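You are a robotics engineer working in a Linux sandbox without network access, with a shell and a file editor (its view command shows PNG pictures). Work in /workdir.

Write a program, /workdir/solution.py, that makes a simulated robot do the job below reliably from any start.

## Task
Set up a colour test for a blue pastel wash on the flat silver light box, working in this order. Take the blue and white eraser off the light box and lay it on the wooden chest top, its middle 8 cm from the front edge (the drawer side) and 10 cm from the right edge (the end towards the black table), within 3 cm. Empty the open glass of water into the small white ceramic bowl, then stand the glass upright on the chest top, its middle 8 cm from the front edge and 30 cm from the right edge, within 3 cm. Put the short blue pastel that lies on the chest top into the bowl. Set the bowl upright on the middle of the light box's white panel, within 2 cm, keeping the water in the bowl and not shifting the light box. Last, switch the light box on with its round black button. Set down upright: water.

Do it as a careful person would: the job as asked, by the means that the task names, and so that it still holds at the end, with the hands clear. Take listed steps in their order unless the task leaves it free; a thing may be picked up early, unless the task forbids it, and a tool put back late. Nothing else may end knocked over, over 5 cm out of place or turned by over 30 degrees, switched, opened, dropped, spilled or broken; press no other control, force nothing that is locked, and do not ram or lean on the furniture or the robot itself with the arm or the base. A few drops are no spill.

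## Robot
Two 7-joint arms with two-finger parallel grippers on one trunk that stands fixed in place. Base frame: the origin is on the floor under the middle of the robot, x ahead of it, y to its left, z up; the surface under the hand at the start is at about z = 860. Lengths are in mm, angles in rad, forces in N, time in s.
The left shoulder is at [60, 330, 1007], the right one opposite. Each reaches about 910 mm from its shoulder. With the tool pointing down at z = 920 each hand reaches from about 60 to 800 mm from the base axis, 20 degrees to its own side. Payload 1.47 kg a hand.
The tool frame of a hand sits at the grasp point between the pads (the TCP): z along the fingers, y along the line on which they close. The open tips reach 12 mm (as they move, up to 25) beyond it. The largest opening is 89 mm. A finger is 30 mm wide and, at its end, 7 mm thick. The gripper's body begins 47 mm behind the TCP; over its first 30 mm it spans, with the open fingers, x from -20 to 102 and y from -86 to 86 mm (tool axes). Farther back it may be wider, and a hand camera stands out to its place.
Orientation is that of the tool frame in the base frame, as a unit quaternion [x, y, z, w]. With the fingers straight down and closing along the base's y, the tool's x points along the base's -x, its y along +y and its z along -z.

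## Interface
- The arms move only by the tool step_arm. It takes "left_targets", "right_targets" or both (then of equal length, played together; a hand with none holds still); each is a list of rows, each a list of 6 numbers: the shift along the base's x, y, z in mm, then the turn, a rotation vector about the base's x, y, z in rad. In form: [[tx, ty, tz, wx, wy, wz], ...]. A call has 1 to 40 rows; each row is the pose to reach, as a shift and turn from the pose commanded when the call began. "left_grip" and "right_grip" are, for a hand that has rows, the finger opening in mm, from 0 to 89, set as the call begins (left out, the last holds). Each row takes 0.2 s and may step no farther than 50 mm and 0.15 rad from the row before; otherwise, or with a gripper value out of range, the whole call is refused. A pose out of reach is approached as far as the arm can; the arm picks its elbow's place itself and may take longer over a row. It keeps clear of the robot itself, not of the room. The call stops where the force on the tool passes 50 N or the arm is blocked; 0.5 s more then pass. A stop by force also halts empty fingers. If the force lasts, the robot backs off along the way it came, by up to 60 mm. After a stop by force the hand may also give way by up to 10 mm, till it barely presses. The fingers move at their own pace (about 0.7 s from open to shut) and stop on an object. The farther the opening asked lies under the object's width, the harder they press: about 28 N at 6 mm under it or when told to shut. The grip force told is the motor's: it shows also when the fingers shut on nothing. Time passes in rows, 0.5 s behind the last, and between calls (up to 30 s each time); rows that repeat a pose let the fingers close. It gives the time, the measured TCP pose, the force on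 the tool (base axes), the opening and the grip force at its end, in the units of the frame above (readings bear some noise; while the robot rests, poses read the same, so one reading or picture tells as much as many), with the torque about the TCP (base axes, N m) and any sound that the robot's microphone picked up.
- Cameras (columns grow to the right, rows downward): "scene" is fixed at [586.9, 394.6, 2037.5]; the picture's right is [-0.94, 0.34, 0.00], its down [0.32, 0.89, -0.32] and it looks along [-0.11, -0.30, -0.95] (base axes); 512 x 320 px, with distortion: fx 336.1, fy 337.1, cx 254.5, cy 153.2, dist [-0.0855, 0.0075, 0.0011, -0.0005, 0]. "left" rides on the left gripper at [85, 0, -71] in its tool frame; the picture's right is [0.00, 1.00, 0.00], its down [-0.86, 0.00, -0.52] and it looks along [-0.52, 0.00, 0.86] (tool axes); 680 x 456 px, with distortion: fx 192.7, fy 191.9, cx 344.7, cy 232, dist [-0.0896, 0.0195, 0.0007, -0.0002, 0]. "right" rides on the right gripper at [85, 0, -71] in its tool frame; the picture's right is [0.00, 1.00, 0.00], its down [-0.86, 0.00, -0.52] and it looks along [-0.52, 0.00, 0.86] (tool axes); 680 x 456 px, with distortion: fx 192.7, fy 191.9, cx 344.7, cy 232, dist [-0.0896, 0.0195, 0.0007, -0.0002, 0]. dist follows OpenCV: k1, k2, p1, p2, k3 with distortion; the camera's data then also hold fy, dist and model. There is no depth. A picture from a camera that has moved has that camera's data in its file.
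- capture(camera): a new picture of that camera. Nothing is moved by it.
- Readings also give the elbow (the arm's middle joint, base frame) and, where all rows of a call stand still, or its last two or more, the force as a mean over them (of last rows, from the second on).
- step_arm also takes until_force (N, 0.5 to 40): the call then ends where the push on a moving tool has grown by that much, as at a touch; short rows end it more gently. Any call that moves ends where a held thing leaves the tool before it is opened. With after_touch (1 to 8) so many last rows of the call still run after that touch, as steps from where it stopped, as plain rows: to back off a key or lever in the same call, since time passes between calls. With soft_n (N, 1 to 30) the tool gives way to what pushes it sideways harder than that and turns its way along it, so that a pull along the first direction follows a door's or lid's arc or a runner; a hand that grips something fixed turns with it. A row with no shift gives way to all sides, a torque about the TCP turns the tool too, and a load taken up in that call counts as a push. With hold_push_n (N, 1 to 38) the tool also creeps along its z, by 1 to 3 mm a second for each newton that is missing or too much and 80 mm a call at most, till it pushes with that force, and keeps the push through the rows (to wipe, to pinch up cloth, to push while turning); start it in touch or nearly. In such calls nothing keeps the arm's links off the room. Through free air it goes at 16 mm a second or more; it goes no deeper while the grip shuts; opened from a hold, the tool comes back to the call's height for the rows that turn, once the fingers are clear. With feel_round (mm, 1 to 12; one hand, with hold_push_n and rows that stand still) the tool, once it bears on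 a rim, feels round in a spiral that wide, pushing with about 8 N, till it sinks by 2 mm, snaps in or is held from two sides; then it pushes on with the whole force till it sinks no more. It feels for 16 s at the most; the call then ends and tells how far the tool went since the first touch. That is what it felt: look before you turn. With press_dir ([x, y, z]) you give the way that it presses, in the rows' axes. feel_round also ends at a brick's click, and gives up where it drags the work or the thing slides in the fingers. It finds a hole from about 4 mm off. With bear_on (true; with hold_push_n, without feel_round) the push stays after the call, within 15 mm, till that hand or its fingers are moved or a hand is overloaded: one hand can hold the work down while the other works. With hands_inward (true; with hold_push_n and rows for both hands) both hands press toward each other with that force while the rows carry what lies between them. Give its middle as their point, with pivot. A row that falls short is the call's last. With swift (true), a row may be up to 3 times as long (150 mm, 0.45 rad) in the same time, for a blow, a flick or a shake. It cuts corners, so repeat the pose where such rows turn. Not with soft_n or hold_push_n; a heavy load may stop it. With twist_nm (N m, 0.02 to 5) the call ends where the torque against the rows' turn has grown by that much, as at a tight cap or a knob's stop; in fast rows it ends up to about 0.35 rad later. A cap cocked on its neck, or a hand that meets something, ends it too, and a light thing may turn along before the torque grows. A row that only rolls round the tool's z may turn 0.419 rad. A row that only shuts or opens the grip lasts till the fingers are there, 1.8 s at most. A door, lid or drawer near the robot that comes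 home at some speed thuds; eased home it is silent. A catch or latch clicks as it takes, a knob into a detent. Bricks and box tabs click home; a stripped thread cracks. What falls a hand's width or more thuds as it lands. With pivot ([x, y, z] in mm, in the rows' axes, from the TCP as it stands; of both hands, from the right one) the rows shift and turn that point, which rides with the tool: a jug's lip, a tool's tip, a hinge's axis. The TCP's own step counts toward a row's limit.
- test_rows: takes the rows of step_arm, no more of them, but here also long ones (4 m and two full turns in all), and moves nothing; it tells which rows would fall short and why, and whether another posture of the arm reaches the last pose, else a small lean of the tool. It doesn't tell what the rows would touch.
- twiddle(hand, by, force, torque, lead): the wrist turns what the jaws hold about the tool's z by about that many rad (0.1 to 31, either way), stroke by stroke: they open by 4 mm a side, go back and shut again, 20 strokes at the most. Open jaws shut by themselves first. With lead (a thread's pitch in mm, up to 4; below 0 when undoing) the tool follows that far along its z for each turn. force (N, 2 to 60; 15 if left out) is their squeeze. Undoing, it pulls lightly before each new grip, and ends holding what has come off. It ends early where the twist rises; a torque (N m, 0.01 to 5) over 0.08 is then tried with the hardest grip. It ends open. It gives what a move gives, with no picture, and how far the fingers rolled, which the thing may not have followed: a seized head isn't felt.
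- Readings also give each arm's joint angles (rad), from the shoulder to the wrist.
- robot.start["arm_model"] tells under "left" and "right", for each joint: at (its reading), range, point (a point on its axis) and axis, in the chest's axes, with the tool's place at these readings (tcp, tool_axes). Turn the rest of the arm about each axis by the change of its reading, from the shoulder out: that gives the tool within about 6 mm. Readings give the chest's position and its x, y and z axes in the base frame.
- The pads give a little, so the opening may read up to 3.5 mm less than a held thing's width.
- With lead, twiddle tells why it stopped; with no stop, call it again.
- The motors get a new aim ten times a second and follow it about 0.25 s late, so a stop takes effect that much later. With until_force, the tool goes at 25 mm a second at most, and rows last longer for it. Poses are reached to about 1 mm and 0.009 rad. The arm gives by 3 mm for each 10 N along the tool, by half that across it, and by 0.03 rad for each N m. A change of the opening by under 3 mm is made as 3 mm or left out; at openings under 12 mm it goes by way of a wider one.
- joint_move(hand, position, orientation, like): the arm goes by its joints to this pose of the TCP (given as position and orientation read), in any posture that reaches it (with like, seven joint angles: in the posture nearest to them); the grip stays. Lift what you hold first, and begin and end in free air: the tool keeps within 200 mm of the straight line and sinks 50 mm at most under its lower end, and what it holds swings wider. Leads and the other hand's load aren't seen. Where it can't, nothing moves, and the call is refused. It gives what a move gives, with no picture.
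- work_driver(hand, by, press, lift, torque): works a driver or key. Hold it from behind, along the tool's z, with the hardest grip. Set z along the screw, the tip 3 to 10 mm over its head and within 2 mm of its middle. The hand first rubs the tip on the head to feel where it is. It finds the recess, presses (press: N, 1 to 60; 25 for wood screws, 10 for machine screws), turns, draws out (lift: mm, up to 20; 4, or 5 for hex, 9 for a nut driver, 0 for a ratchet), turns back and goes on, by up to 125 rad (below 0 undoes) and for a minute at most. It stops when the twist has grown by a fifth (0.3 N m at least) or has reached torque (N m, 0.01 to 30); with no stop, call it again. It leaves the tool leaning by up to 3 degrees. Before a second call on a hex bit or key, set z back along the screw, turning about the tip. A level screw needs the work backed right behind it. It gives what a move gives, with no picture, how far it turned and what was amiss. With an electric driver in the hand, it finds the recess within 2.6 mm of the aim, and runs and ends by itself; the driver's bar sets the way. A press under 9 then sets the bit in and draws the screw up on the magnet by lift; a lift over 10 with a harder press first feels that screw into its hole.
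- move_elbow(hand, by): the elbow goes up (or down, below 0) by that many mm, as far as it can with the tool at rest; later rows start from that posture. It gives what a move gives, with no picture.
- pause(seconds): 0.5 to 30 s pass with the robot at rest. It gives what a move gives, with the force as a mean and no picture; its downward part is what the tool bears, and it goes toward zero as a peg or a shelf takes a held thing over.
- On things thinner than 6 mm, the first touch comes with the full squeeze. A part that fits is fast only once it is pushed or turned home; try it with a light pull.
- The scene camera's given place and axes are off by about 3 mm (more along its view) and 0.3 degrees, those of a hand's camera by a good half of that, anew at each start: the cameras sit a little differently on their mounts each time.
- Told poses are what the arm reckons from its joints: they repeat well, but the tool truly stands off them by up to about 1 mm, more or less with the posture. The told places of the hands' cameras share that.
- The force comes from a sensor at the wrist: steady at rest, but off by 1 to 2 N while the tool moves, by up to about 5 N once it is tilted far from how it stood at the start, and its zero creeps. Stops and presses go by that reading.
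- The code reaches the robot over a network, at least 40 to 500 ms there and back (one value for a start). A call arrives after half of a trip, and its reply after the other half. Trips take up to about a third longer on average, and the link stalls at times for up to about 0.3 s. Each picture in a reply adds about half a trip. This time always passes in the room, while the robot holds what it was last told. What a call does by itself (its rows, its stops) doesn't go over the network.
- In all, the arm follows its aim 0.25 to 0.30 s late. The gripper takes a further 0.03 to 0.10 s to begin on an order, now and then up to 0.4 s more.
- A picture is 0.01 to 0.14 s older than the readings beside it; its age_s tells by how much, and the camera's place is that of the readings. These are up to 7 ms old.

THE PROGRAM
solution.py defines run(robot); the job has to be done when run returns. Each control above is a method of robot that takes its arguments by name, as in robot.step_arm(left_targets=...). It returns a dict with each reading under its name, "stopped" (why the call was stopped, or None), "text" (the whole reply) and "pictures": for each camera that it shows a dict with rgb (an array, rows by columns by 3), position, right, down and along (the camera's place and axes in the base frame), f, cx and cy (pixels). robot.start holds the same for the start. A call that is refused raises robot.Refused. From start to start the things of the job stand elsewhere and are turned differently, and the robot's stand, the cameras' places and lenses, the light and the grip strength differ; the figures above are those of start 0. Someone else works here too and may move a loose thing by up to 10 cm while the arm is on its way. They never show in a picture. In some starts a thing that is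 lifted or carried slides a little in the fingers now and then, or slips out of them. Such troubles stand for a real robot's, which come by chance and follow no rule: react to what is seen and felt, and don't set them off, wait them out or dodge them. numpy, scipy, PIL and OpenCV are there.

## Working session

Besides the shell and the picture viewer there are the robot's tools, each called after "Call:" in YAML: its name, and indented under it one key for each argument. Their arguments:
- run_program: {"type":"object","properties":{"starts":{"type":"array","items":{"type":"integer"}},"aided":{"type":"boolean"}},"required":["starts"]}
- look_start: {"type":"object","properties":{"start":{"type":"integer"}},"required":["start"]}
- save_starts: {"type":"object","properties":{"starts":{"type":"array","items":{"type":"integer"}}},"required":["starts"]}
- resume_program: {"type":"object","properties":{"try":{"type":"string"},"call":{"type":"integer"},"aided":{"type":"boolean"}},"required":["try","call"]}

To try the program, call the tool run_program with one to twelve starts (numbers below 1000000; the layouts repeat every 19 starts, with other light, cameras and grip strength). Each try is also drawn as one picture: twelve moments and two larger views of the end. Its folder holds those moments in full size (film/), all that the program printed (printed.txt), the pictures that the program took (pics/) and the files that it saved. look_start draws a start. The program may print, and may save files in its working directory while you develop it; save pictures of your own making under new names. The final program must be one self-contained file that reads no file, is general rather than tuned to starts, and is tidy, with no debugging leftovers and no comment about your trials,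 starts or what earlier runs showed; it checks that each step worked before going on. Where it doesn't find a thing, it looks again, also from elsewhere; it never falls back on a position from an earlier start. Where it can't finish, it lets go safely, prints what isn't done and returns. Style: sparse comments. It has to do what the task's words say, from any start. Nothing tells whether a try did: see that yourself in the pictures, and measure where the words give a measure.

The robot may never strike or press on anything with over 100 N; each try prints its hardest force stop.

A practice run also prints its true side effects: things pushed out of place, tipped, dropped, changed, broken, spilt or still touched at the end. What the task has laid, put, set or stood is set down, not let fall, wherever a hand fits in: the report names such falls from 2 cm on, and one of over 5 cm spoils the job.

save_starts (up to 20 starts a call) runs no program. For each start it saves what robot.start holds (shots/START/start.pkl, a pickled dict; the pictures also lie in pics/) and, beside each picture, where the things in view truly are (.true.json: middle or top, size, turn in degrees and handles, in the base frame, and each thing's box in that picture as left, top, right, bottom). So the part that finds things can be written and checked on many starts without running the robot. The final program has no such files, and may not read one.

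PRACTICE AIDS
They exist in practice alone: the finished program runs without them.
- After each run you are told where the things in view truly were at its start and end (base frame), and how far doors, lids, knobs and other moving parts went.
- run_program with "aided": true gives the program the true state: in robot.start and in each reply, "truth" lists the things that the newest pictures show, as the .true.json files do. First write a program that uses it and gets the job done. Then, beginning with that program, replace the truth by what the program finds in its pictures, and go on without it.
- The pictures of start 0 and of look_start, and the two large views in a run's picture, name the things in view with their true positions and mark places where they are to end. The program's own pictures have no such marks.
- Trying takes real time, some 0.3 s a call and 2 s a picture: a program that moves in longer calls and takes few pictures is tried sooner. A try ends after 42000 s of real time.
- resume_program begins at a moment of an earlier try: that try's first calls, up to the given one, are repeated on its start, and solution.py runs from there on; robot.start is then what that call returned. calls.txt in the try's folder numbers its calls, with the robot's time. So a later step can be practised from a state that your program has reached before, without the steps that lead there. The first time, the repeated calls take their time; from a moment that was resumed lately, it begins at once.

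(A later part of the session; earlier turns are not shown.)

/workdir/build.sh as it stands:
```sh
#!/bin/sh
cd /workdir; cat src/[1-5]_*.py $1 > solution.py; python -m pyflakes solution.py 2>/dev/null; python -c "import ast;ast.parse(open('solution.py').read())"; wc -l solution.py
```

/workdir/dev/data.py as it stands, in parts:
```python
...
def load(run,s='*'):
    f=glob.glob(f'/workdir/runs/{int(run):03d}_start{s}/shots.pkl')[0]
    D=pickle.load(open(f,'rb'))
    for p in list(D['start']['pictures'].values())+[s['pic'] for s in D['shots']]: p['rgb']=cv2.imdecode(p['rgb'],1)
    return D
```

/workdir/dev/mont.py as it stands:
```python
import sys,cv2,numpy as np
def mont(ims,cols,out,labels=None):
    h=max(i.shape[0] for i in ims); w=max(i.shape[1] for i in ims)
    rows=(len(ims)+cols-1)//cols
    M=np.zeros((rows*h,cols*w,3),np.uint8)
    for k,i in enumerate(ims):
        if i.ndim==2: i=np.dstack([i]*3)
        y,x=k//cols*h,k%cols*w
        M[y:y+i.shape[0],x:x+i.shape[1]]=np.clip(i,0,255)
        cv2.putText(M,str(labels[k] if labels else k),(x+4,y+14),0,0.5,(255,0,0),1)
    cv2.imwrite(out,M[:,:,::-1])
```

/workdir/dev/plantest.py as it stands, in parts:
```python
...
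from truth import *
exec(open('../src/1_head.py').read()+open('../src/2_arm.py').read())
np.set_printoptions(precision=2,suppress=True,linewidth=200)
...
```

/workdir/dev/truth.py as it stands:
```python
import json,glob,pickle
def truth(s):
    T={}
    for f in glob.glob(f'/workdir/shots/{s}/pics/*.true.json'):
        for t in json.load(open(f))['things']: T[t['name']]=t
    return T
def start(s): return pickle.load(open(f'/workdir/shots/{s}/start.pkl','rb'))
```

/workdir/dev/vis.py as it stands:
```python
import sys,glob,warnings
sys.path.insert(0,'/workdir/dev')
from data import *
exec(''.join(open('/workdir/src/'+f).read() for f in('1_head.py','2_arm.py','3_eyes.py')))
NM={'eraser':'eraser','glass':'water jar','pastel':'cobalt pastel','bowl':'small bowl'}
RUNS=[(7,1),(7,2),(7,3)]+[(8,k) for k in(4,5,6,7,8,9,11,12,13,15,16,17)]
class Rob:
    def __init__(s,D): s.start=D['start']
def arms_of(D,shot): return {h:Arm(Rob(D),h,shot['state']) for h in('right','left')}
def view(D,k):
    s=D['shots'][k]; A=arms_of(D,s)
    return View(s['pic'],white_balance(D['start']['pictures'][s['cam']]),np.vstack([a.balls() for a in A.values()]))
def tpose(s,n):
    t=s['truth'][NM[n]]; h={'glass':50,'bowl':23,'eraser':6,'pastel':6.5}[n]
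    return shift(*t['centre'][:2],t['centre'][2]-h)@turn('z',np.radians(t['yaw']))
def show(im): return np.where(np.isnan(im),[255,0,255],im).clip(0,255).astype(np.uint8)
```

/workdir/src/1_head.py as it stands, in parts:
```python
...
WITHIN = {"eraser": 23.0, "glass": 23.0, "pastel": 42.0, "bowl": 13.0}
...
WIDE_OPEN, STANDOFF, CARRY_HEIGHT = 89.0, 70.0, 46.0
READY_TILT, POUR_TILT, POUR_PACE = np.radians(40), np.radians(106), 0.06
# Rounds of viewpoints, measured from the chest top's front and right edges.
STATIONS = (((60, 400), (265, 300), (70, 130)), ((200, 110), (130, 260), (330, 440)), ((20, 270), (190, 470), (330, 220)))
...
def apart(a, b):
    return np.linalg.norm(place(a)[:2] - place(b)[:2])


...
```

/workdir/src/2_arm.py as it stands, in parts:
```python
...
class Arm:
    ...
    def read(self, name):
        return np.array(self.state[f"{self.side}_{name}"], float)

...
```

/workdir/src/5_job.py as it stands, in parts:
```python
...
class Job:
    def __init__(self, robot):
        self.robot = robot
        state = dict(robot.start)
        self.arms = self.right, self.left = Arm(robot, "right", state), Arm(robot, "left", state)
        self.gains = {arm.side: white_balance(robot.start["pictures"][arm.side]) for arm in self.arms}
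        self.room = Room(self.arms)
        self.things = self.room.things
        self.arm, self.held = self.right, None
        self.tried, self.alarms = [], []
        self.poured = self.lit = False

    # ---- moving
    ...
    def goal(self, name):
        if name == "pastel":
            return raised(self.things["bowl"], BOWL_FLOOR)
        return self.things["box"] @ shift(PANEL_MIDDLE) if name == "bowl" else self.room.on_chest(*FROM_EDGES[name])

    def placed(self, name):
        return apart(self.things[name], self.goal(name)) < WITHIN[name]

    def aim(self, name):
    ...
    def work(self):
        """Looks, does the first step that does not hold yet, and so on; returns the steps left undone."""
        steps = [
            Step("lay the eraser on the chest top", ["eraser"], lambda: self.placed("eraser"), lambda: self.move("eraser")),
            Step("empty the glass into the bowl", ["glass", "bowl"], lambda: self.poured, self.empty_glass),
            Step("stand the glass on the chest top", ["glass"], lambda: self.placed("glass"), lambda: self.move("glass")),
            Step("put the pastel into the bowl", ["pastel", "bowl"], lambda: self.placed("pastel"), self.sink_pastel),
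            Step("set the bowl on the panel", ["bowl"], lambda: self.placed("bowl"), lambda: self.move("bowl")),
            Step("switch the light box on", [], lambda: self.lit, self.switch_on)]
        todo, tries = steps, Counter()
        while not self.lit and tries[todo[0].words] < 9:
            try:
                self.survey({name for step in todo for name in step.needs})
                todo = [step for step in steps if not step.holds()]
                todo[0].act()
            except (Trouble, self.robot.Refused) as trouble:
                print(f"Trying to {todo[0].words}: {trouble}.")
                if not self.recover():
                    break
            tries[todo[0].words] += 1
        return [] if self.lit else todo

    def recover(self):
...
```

```bash
cd /workdir && for d in runs/012_*; do echo "== $d $(grep PACE $d/printed.txt)"; grep -E "HELD|TINT|GLOW|LOAD" $d/log.txt | sed 's/^ *//' | tr '\n' ';' | cut -c1-700; echo; done; cat dev/t_pud.py
```

```text
== runs/012_start57 PACE 0.076
HELD glass 0.57 [ 0.  2. -2.];HELD glass 0.47 [ 0.  1. -2.];LOAD 1.72;LOAD 1.94;LOAD 1.95;LOAD 0.98;TINT 0.080;HELD glass 0.5 [-3.  1. -6.];HELD glass 0.59 [-2.  1. -6.];HELD bowl 0.52 [ 3.  3. -2.];HELD bowl 0.5 [ 3.  2. -2.];GLOW 0.29;GLOW 0.94;

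== runs/012_start58 PACE 0.062
HELD glass 0.55 [-4.  0.  0.];HELD glass 0.48 [-4. -1.  0.];LOAD 1.73;LOAD 3.79;LOAD 3.79;LOAD 1.01;TINT 0.089;HELD glass 0.43 [-3. -1.  0.];HELD glass 0.56 [-2. -1.  0.];HELD bowl 0.64 [-5.  4.  4.];HELD bowl 0.52 [ 2.  3. -0.];GLOW -0.10;GLOW 0.87;

== runs/012_start62 PACE 0.05
HELD glass 0.53 [-1.  4. -4.];HELD glass 0.43 [-2.  2.  2.];LOAD 2.16;LOAD 1.83;LOAD 1.85;LOAD 1.74;TINT 0.079;HELD glass 0.43 [-3.  1.  0.];HELD glass 0.57 [-3.  2.  2.];HELD bowl 0.56 [0. 3. 0.];HELD bowl 0.56 [ 5.  3. -4.];GLOW 0.17;GLOW 0.90;

== runs/012_start63 PACE 0.076
HELD glass 0.48 [-1.  0. -4.];HELD glass 0.54 [ 2. -2. -8.];LOAD 2.74;LOAD 2.08;LOAD 2.08;LOAD 1.91;TINT 0.076;HELD glass 0.53 [-0. -2. -8.];HELD glass 0.49 [-2.  0. -2.];HELD bowl 0.54 [ 0. -1. -2.];HELD bowl 0.61 [ 5.  2. -6.];GLOW 0.10;GLOW 0.96;

== runs/012_start64 PACE 0.062
HELD glass 0.54 [ 0. -1. -4.];HELD glass 0.47 [-1. -2. -4.];LOAD 2.42;LOAD 1.66;LOAD 1.67;LOAD 1.75;TINT 0.079;HELD glass 0.46 [-2. -1. -4.];HELD glass 0.56 [-2. -1. -8.];HELD bowl 0.48 [-1. -2. -0.];HELD bowl 0.41 [ 2. -4. -2.];GLOW 0.28;GLOW 1.07;

== runs/012_start65 PACE 0.05
HELD glass 0.56 [ 0.  2. -2.];HELD glass 0.46 [-2.  2. -2.];LOAD 2.65;LOAD 2.10;LOAD 2.09;LOAD 1.91;TINT 0.070;HELD glass 0.45 [-3.  2. -2.];HELD glass 0.57 [-2.  2. -4.];HELD bowl 0.53 [3. 0. 4.];HELD bowl 0.63 [2. 0. 4.];GLOW 0.05;GLOW 0.82;

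== runs/012_start66 PACE 0.062
HELD glass 0.61 [-2.  4.  2.];HELD glass 0.45 [-2.  4.  2.];LOAD 2.61;LOAD 1.45;LOAD 1.44;LOAD 2.03;TINT 0.076;HELD glass 0.43 [-2.  4.  2.];HELD glass 0.5 [-2.  3.  2.];HELD bowl 0.59 [ 2. -1.  4.];HELD bowl 0.52 [ 7.  4. -4.];GLOW 0.07;GLOW 0.89;

== runs/012_start67 PACE 0.062
HELD glass 0.54 [-1.  1.  0.];HELD glass 0.47 [-2. -0. -2.];LOAD 2.42;LOAD 0.81;LOAD 0.84;LOAD 1.72;TINT 0.078;HELD glass 0.46 [-1. -0. -2.];HELD glass 0.58 [ 1.  1. -0.];HELD bowl 0.52 [ 3.  1. -2.];HELD bowl 0.65 [ 3.  4. -4.];GLOW 0.07;GLOW 0.94;

== runs/012_start69 PACE 0.05
HELD glass 0.55 [-2.  2.  0.];HELD glass 0.48 [-2.  3. -4.];LOAD 2.32;LOAD 2.22;LOAD 2.22;LOAD 1.44;TINT 0.075;HELD glass 0.42 [-2.  2. -4.];HELD glass 0.53 [-2.  2. -4.];HELD bowl 0.54 [-2. -3.  2.];HELD bowl 0.64 [ 5.  2. -2.];GLOW 0.07;GLOW 0.80;

== runs/012_start71 PACE 0.076
HELD glass 0.54 [-2.  1.  2.];HELD glass 0.47 [-4.  0.  0.];LOAD 3.28;LOAD 0.54;LOAD 0.52;LOAD 2.97;TINT 0.085;HELD glass 0.44 [-2.  1.  2.];HELD glass 0.58 [-2.  1.  2.];HELD bowl 0.64 [-6.  3.  2.];HELD bowl 0.5 [ 1. -1. -4.];GLOW 0.00;GLOW 0.92;

== runs/012_start74 PACE 0.05
HELD glass 0.59 [-2. -2.  2.];HELD glass 0.5 [-4. -1. -2.];LOAD 2.09;LOAD 1.46;LOAD 1.48;LOAD 1.35;TINT 0.081;HELD glass 0.45 [-4. -1. -2.];HELD glass 0.57 [-3. -1. -2.];HELD bowl 0.52 [3. 1. 0.];HELD bowl 0.62 [3. 1. 0.];GLOW 0.08;GLOW 0.96;

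== runs/012_start75 PACE 0.062
HELD glass 0.6 [-2.  1.  2.];HELD glass 0.51 [-2.  1.  2.];LOAD 2.85;LOAD 0.70;LOAD 0.73;LOAD 2.33;TINT 0.083;HELD glass 0.47 [-2.  1.  2.];HELD glass 0.54 [-3.  1.  2.];HELD bowl 0.54 [1. 1. 4.];HELD bowl 0.55 [4. 2. 2.];GLOW 0.07;GLOW 0.93;

from vis import *
import re
warnings.simplefilter('ignore')
ims=[];L=[]
run=int(sys.argv[1])
for st in sorted(int(f.split('start')[1]) for f in glob.glob(f'/workdir/runs/{run:03d}_start*')):
    D=load(run,st); S=D['shots']
    kp=[k for k,s in enumerate(S) if s['stack'].endswith('empty_glass/view')]
    if not kp: continue
    kp=kp[-1]
    sv=[k for k,s in enumerate(S) if 'survey' in s['stack']]
    b=tpose(S[kp],'bowl'); g=S[kp]['truth']['water jar']['centre']
    fr=shift(place(b))@turn('z',np.arctan2(g[1]-b[1,3],g[0]-b[0,3]))@shift(45,0,0)
    G=Grid(fr@shift(-40,0,0),(165,110),1)
    be=[k for k in sv if k<kp][-3:]; af=[k for k in sv if k>kp][2:5]
    A=np.nanmean([view(D,k).colours(G.points) for k in be[1:]],0); B=np.nanmean([view(D,k).colours(G.points) for k in af[1:]],0)
    d=np.log(B+10)-np.log(A+10); d-=np.nanmedian(d,(0,1))
    ims+=[show(B),show(128+700*cv2.GaussianBlur(d,(5,5),1.5))]; L+=[st,re.findall('PACE.*|$',open(f'/workdir/runs/{run:03d}_start{st}/printed.txt').read())[0]]
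mont(ims,8,'/tmp/a.png',L)
```

```bash
cd /workdir/dev && python t_pud.py 012 && ls -la /tmp/a.png
```

```text
-rw-r--r-- 1 agent agent 2274871 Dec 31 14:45 /tmp/a.png
```

View /tmp/a.png

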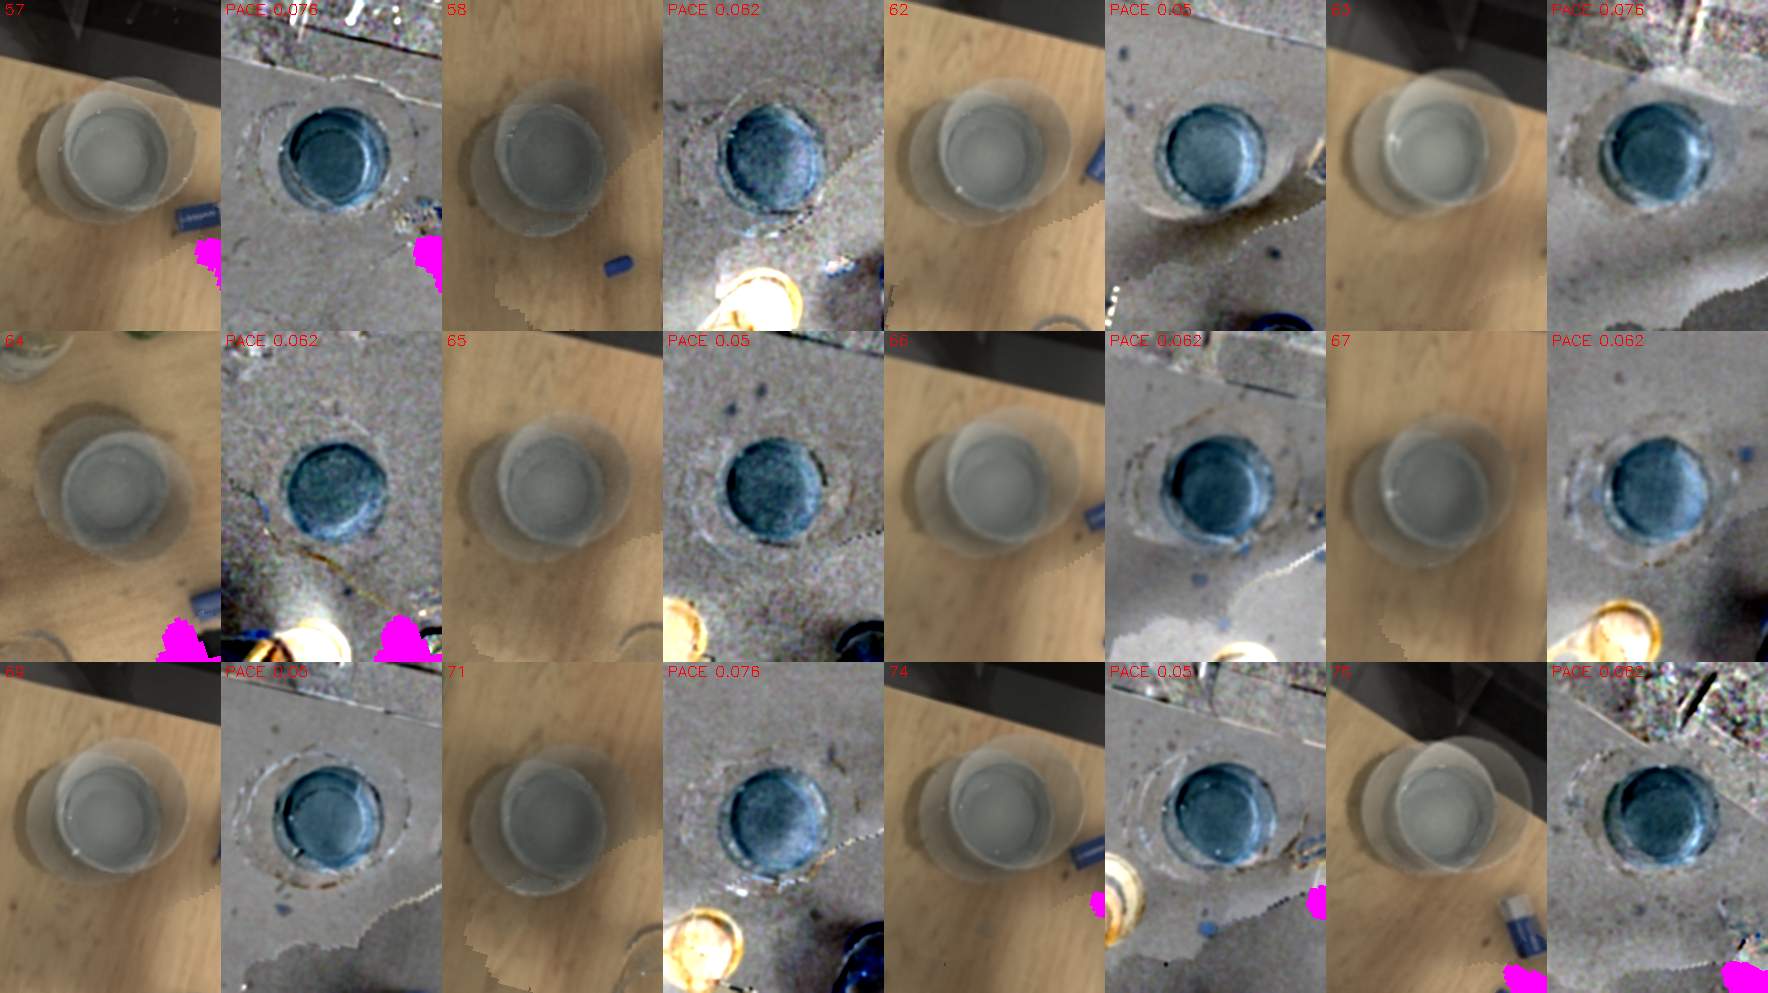

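View /workdir/runs/012_start64/film.png

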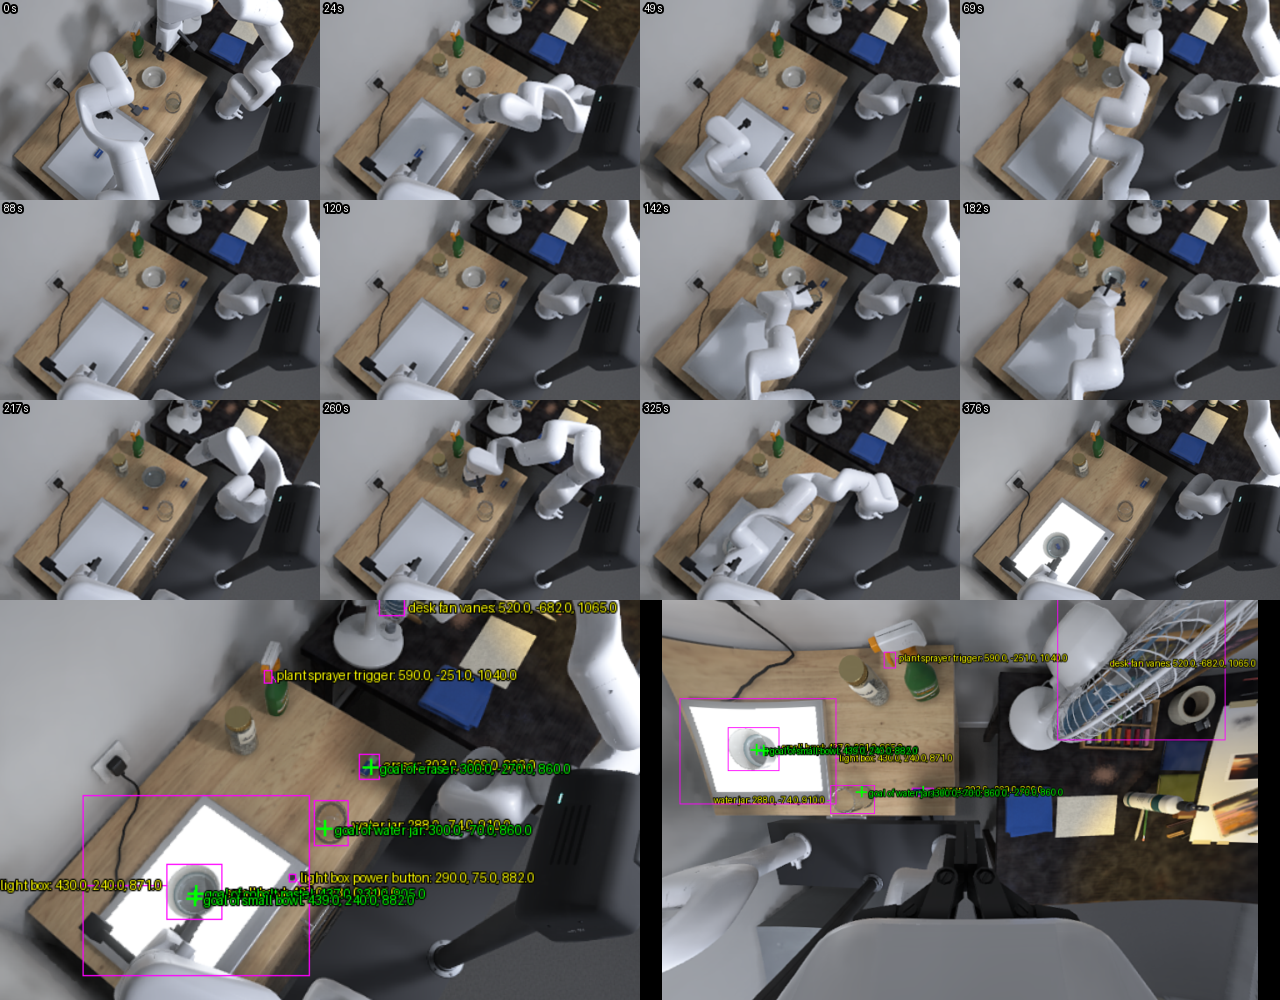

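```bash
cd /workdir/dev && cat vis.py data.py | head -70 && cat > t_empty.py <<'EOF'
from vis import *
warnings.simplefilter('ignore')
run=int(sys.argv[1]); ims=[];L=[]
for st in sorted(int(f.split('start')[1]) for f in glob.glob(f'/workdir/runs/{run:03d}_start*'))[:6]:
    D=load(run,st); S=D['shots']
    ks=[k for k,s in enumerate(S) if 'empty_glass' in s['stack'] and 'check_seat' in s['stack']]
    kp=[k for k,s in enumerate(S) if s['stack'].endswith('empty_glass/view')][-1]
    for k,l in ((ks[0],'full'),(kp-1,'full tilted'),(kp,'after tilted'),(ks[-1],'after')):
        rgb=S[k]['pic']['rgb']
        if rgb.ndim<3: rgb=cv2.imdecode(rgb,1)
        ims.append(cv2.resize(rgb[130:330,225:465],None,fx=1.2,fy=1.2)); L.append(f'{st} {l}')
mont(ims,4,'/tmp/b.png',L)
EOF
python t_empty.py 12
```

```text
import sys,glob,warnings
sys.path.insert(0,'/workdir/dev')
from data import *
exec(''.join(open('/workdir/src/'+f).read() for f in('1_head.py','2_arm.py','3_eyes.py')))
NM={'eraser':'eraser','glass':'water jar','pastel':'cobalt pastel','bowl':'small bowl'}
RUNS=[(7,1),(7,2),(7,3)]+[(8,k) for k in(4,5,6,7,8,9,11,12,13,15,16,17)]
class Rob:
    def __init__(s,D): s.start=D['start']
def arms_of(D,shot): return {h:Arm(Rob(D),h,shot['state']) for h in('right','left')}
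def view(D,k):
    s=D['shots'][k]; A=arms_of(D,s)
    return View(s['pic'],white_balance(D['start']['pictures'][s['cam']]),np.vstack([a.balls() for a in A.values()]))
def tpose(s,n):
    t=s['truth'][NM[n]]; h={'glass':50,'bowl':23,'eraser':6,'pastel':6.5}[n]
    return shift(*t['centre'][:2],t['centre'][2]-h)@turn('z',np.radians(t['yaw']))
def show(im): return np.where(np.isnan(im),[255,0,255],im).clip(0,255).astype(np.uint8)
import pickle,cv2,glob,numpy as np
from mont import mont
def load(run,s='*'):
    f=glob.glob(f'/workdir/runs/{int(run):03d}_start{s}/shots.pkl')[0]
    D=pickle.load(open(f,'rb'))
    for p in list(D['start']['pictures'].values())+[s['pic'] for s in D['shots']]: p['rgb']=cv2.imdecode(p['rgb'],1)
    return D
```

View /tmp/b.png

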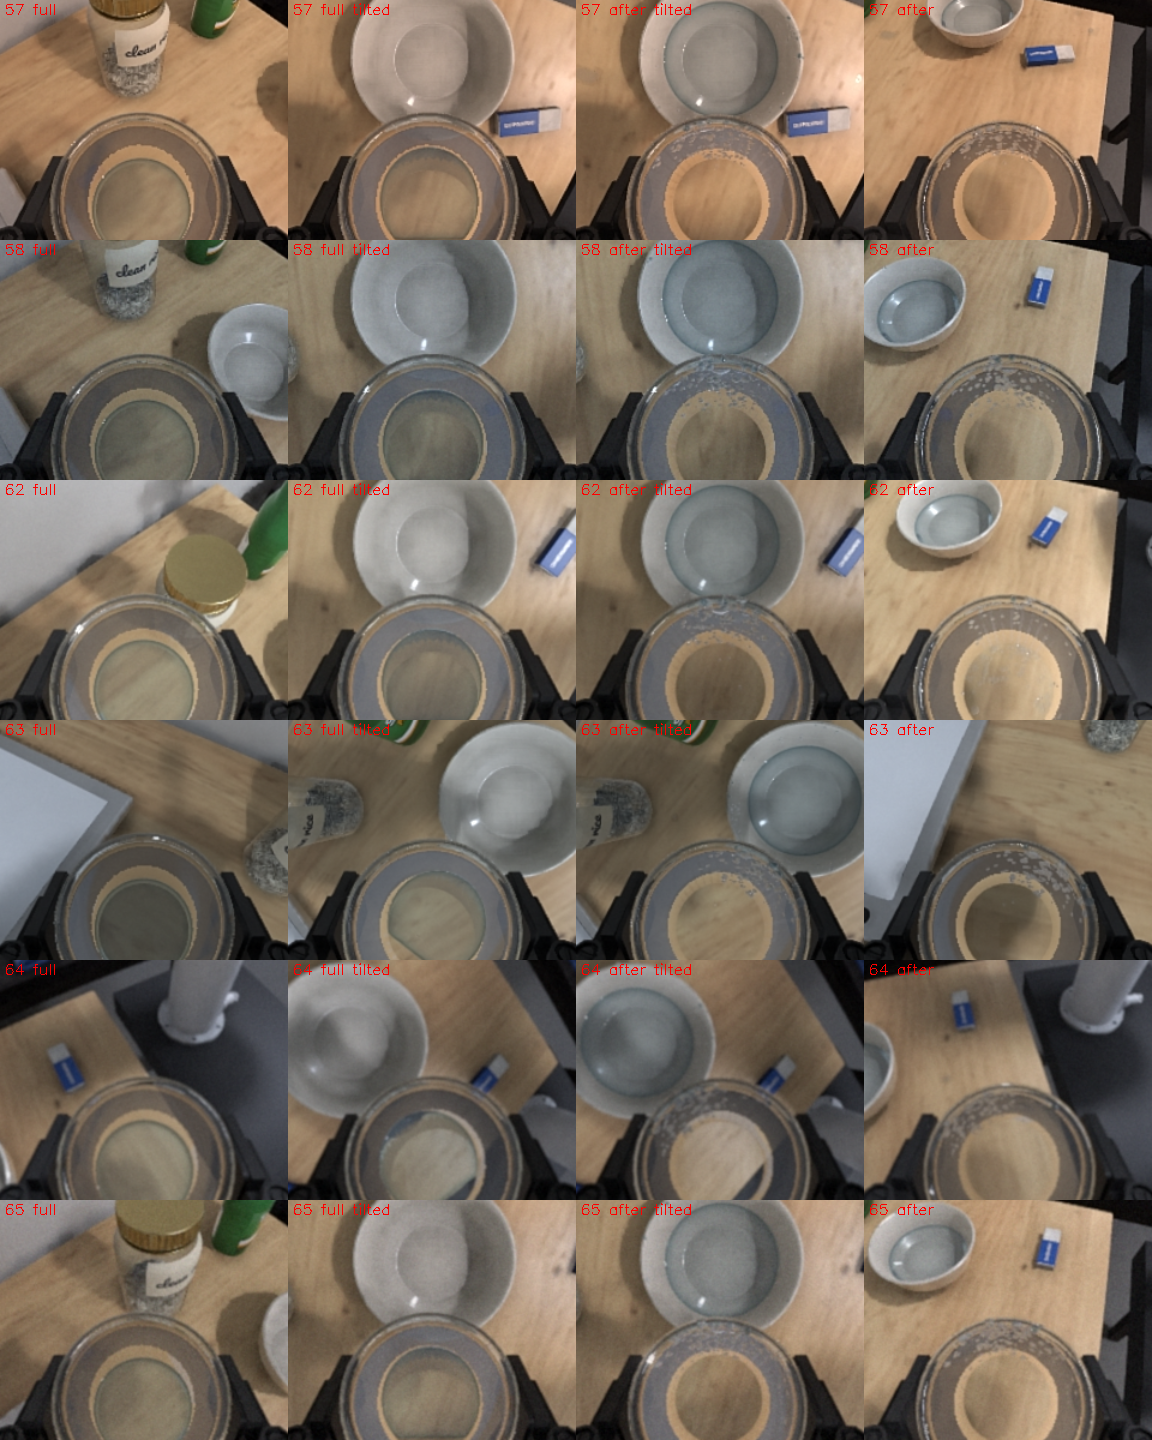

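```bash
cd /workdir && python - <<'EOF'
import re
p='src/1_head.py'; s=open(p).read()
s=s.replace("""READY_TILT, POUR_TILT, POUR_PACE = np.radians(40), np.radians(106), 0.06
""","""READY_TILT, POUR_TILT, POUR_PACE = np.radians(40), np.radians(106), 0.072
""")
open(p,'w').write(s)
p='src/5_job.py'; s=open(p).read()
s=s.replace("""        self.tried, self.alarms = [], []
""","""        self.tried, self.alarms = [], []
        self.settled = dict.fromkeys(WITHIN, False)
""")
s=s.replace("""        return apart(self.things[name], self.goal(name)) < WITHIN[name]
""","""        \"\"\"Whether a thing is at its goal; once accepted there, it gets some slack against measuring noise.\"\"\"
        self.settled[name] = apart(self.things[name], self.goal(name)) < WITHIN[name] + 5 * self.settled[name]
        return self.settled[name]
""")
s=s.replace("""        while not self.lit and tries[todo[0].words] < 9:
""","""        while tries[todo[0].words] < 9:
""")
s=s.replace("""                todo = [step for step in steps if not step.holds()]
                todo[0].act()
""","""                todo = [step for step in steps if not step.holds()]
                if not todo:
                    break
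                todo[0].act()
""")
s=s.replace("""        return [] if self.lit else todo
""","""        return todo
""")
open(p,'w').write(s)
EOF
./build.sh dev/hooks.py && cd dev && export OMP_NUM_THREADS=1 && timeout 500 python mock.py 'range(0,2)' 2>&1 | tail -20
```

```text
1287 solution.py
0 0 ok 26s n95 take:l2.4/w22,42,0.0 set:l2.4/z46 take:r0.8/w74,89,1.0 brin:r0.8/z46,78 set:r0.2/z46 take:r2.2/w14,34,0.0 brin:r2.1/z46 take:l1.7/w5,26,0.3 set:l1.7/z46 reac:l0.0 
1 0 ok 12s n95 take:l2.3/w22,42,0.0 set:l2.2/z46 take:r0.9/w74,89,1.0 brin:r0.8/z46,78 set:r3.5/z46 take:l3.5/w14,34,0.4 brin:l2.6/z46 take:l1.8/w5,26,0.3 set:l1.7/z46 reac:l0.0 
```

```bash
cd /workdir && ls runs | tail -3 && grep -n "POUR_PACE =\|settled\|while tries\|return todo" solution.py && sed -n '/def work/,/def recover/p' solution.py
```

```text
012_start71
012_start74
012_start75
26:READY_TILT, POUR_TILT, POUR_PACE = np.radians(40), np.radians(106), 0.072
869:        self.settled = dict.fromkeys(WITHIN, False)
1106:        self.settled[name] = apart(self.things[name], self.goal(name)) < WITHIN[name] + 5 * self.settled[name]
1107:        return self.settled[name]
1192:        while tries[todo[0].words] < 9:
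1204:        return todo
    def work(self):
        """Looks, does the first step that does not hold yet, and so on; returns the steps left undone."""
        steps = [
            Step("lay the eraser on the chest top", ["eraser"], lambda: self.placed("eraser"), lambda: self.move("eraser")),
            Step("empty the glass into the bowl", ["glass", "bowl"], lambda: self.poured, self.empty_glass),
            Step("stand the glass on the chest top", ["glass"], lambda: self.placed("glass"), lambda: self.move("glass")),
            Step("put the pastel into the bowl", ["pastel", "bowl"], lambda: self.placed("pastel"), self.sink_pastel),
            Step("set the bowl on the panel", ["bowl"], lambda: self.placed("bowl"), lambda: self.move("bowl")),
            Step("switch the light box on", [], lambda: self.lit, self.switch_on)]
        todo, tries = steps, Counter()
        while tries[todo[0].words] < 9:
            try:
                self.survey({name for step in todo for name in step.needs})
                todo = [step for step in steps if not step.holds()]
                if not todo:
                    break
                todo[0].act()
            except (Trouble, self.robot.Refused) as trouble:
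                print(f"Trying to {todo[0].words}: {trouble}.")
                if not self.recover():
                    break
            tries[todo[0].words] += 1
        return todo

    def recover(self):
```

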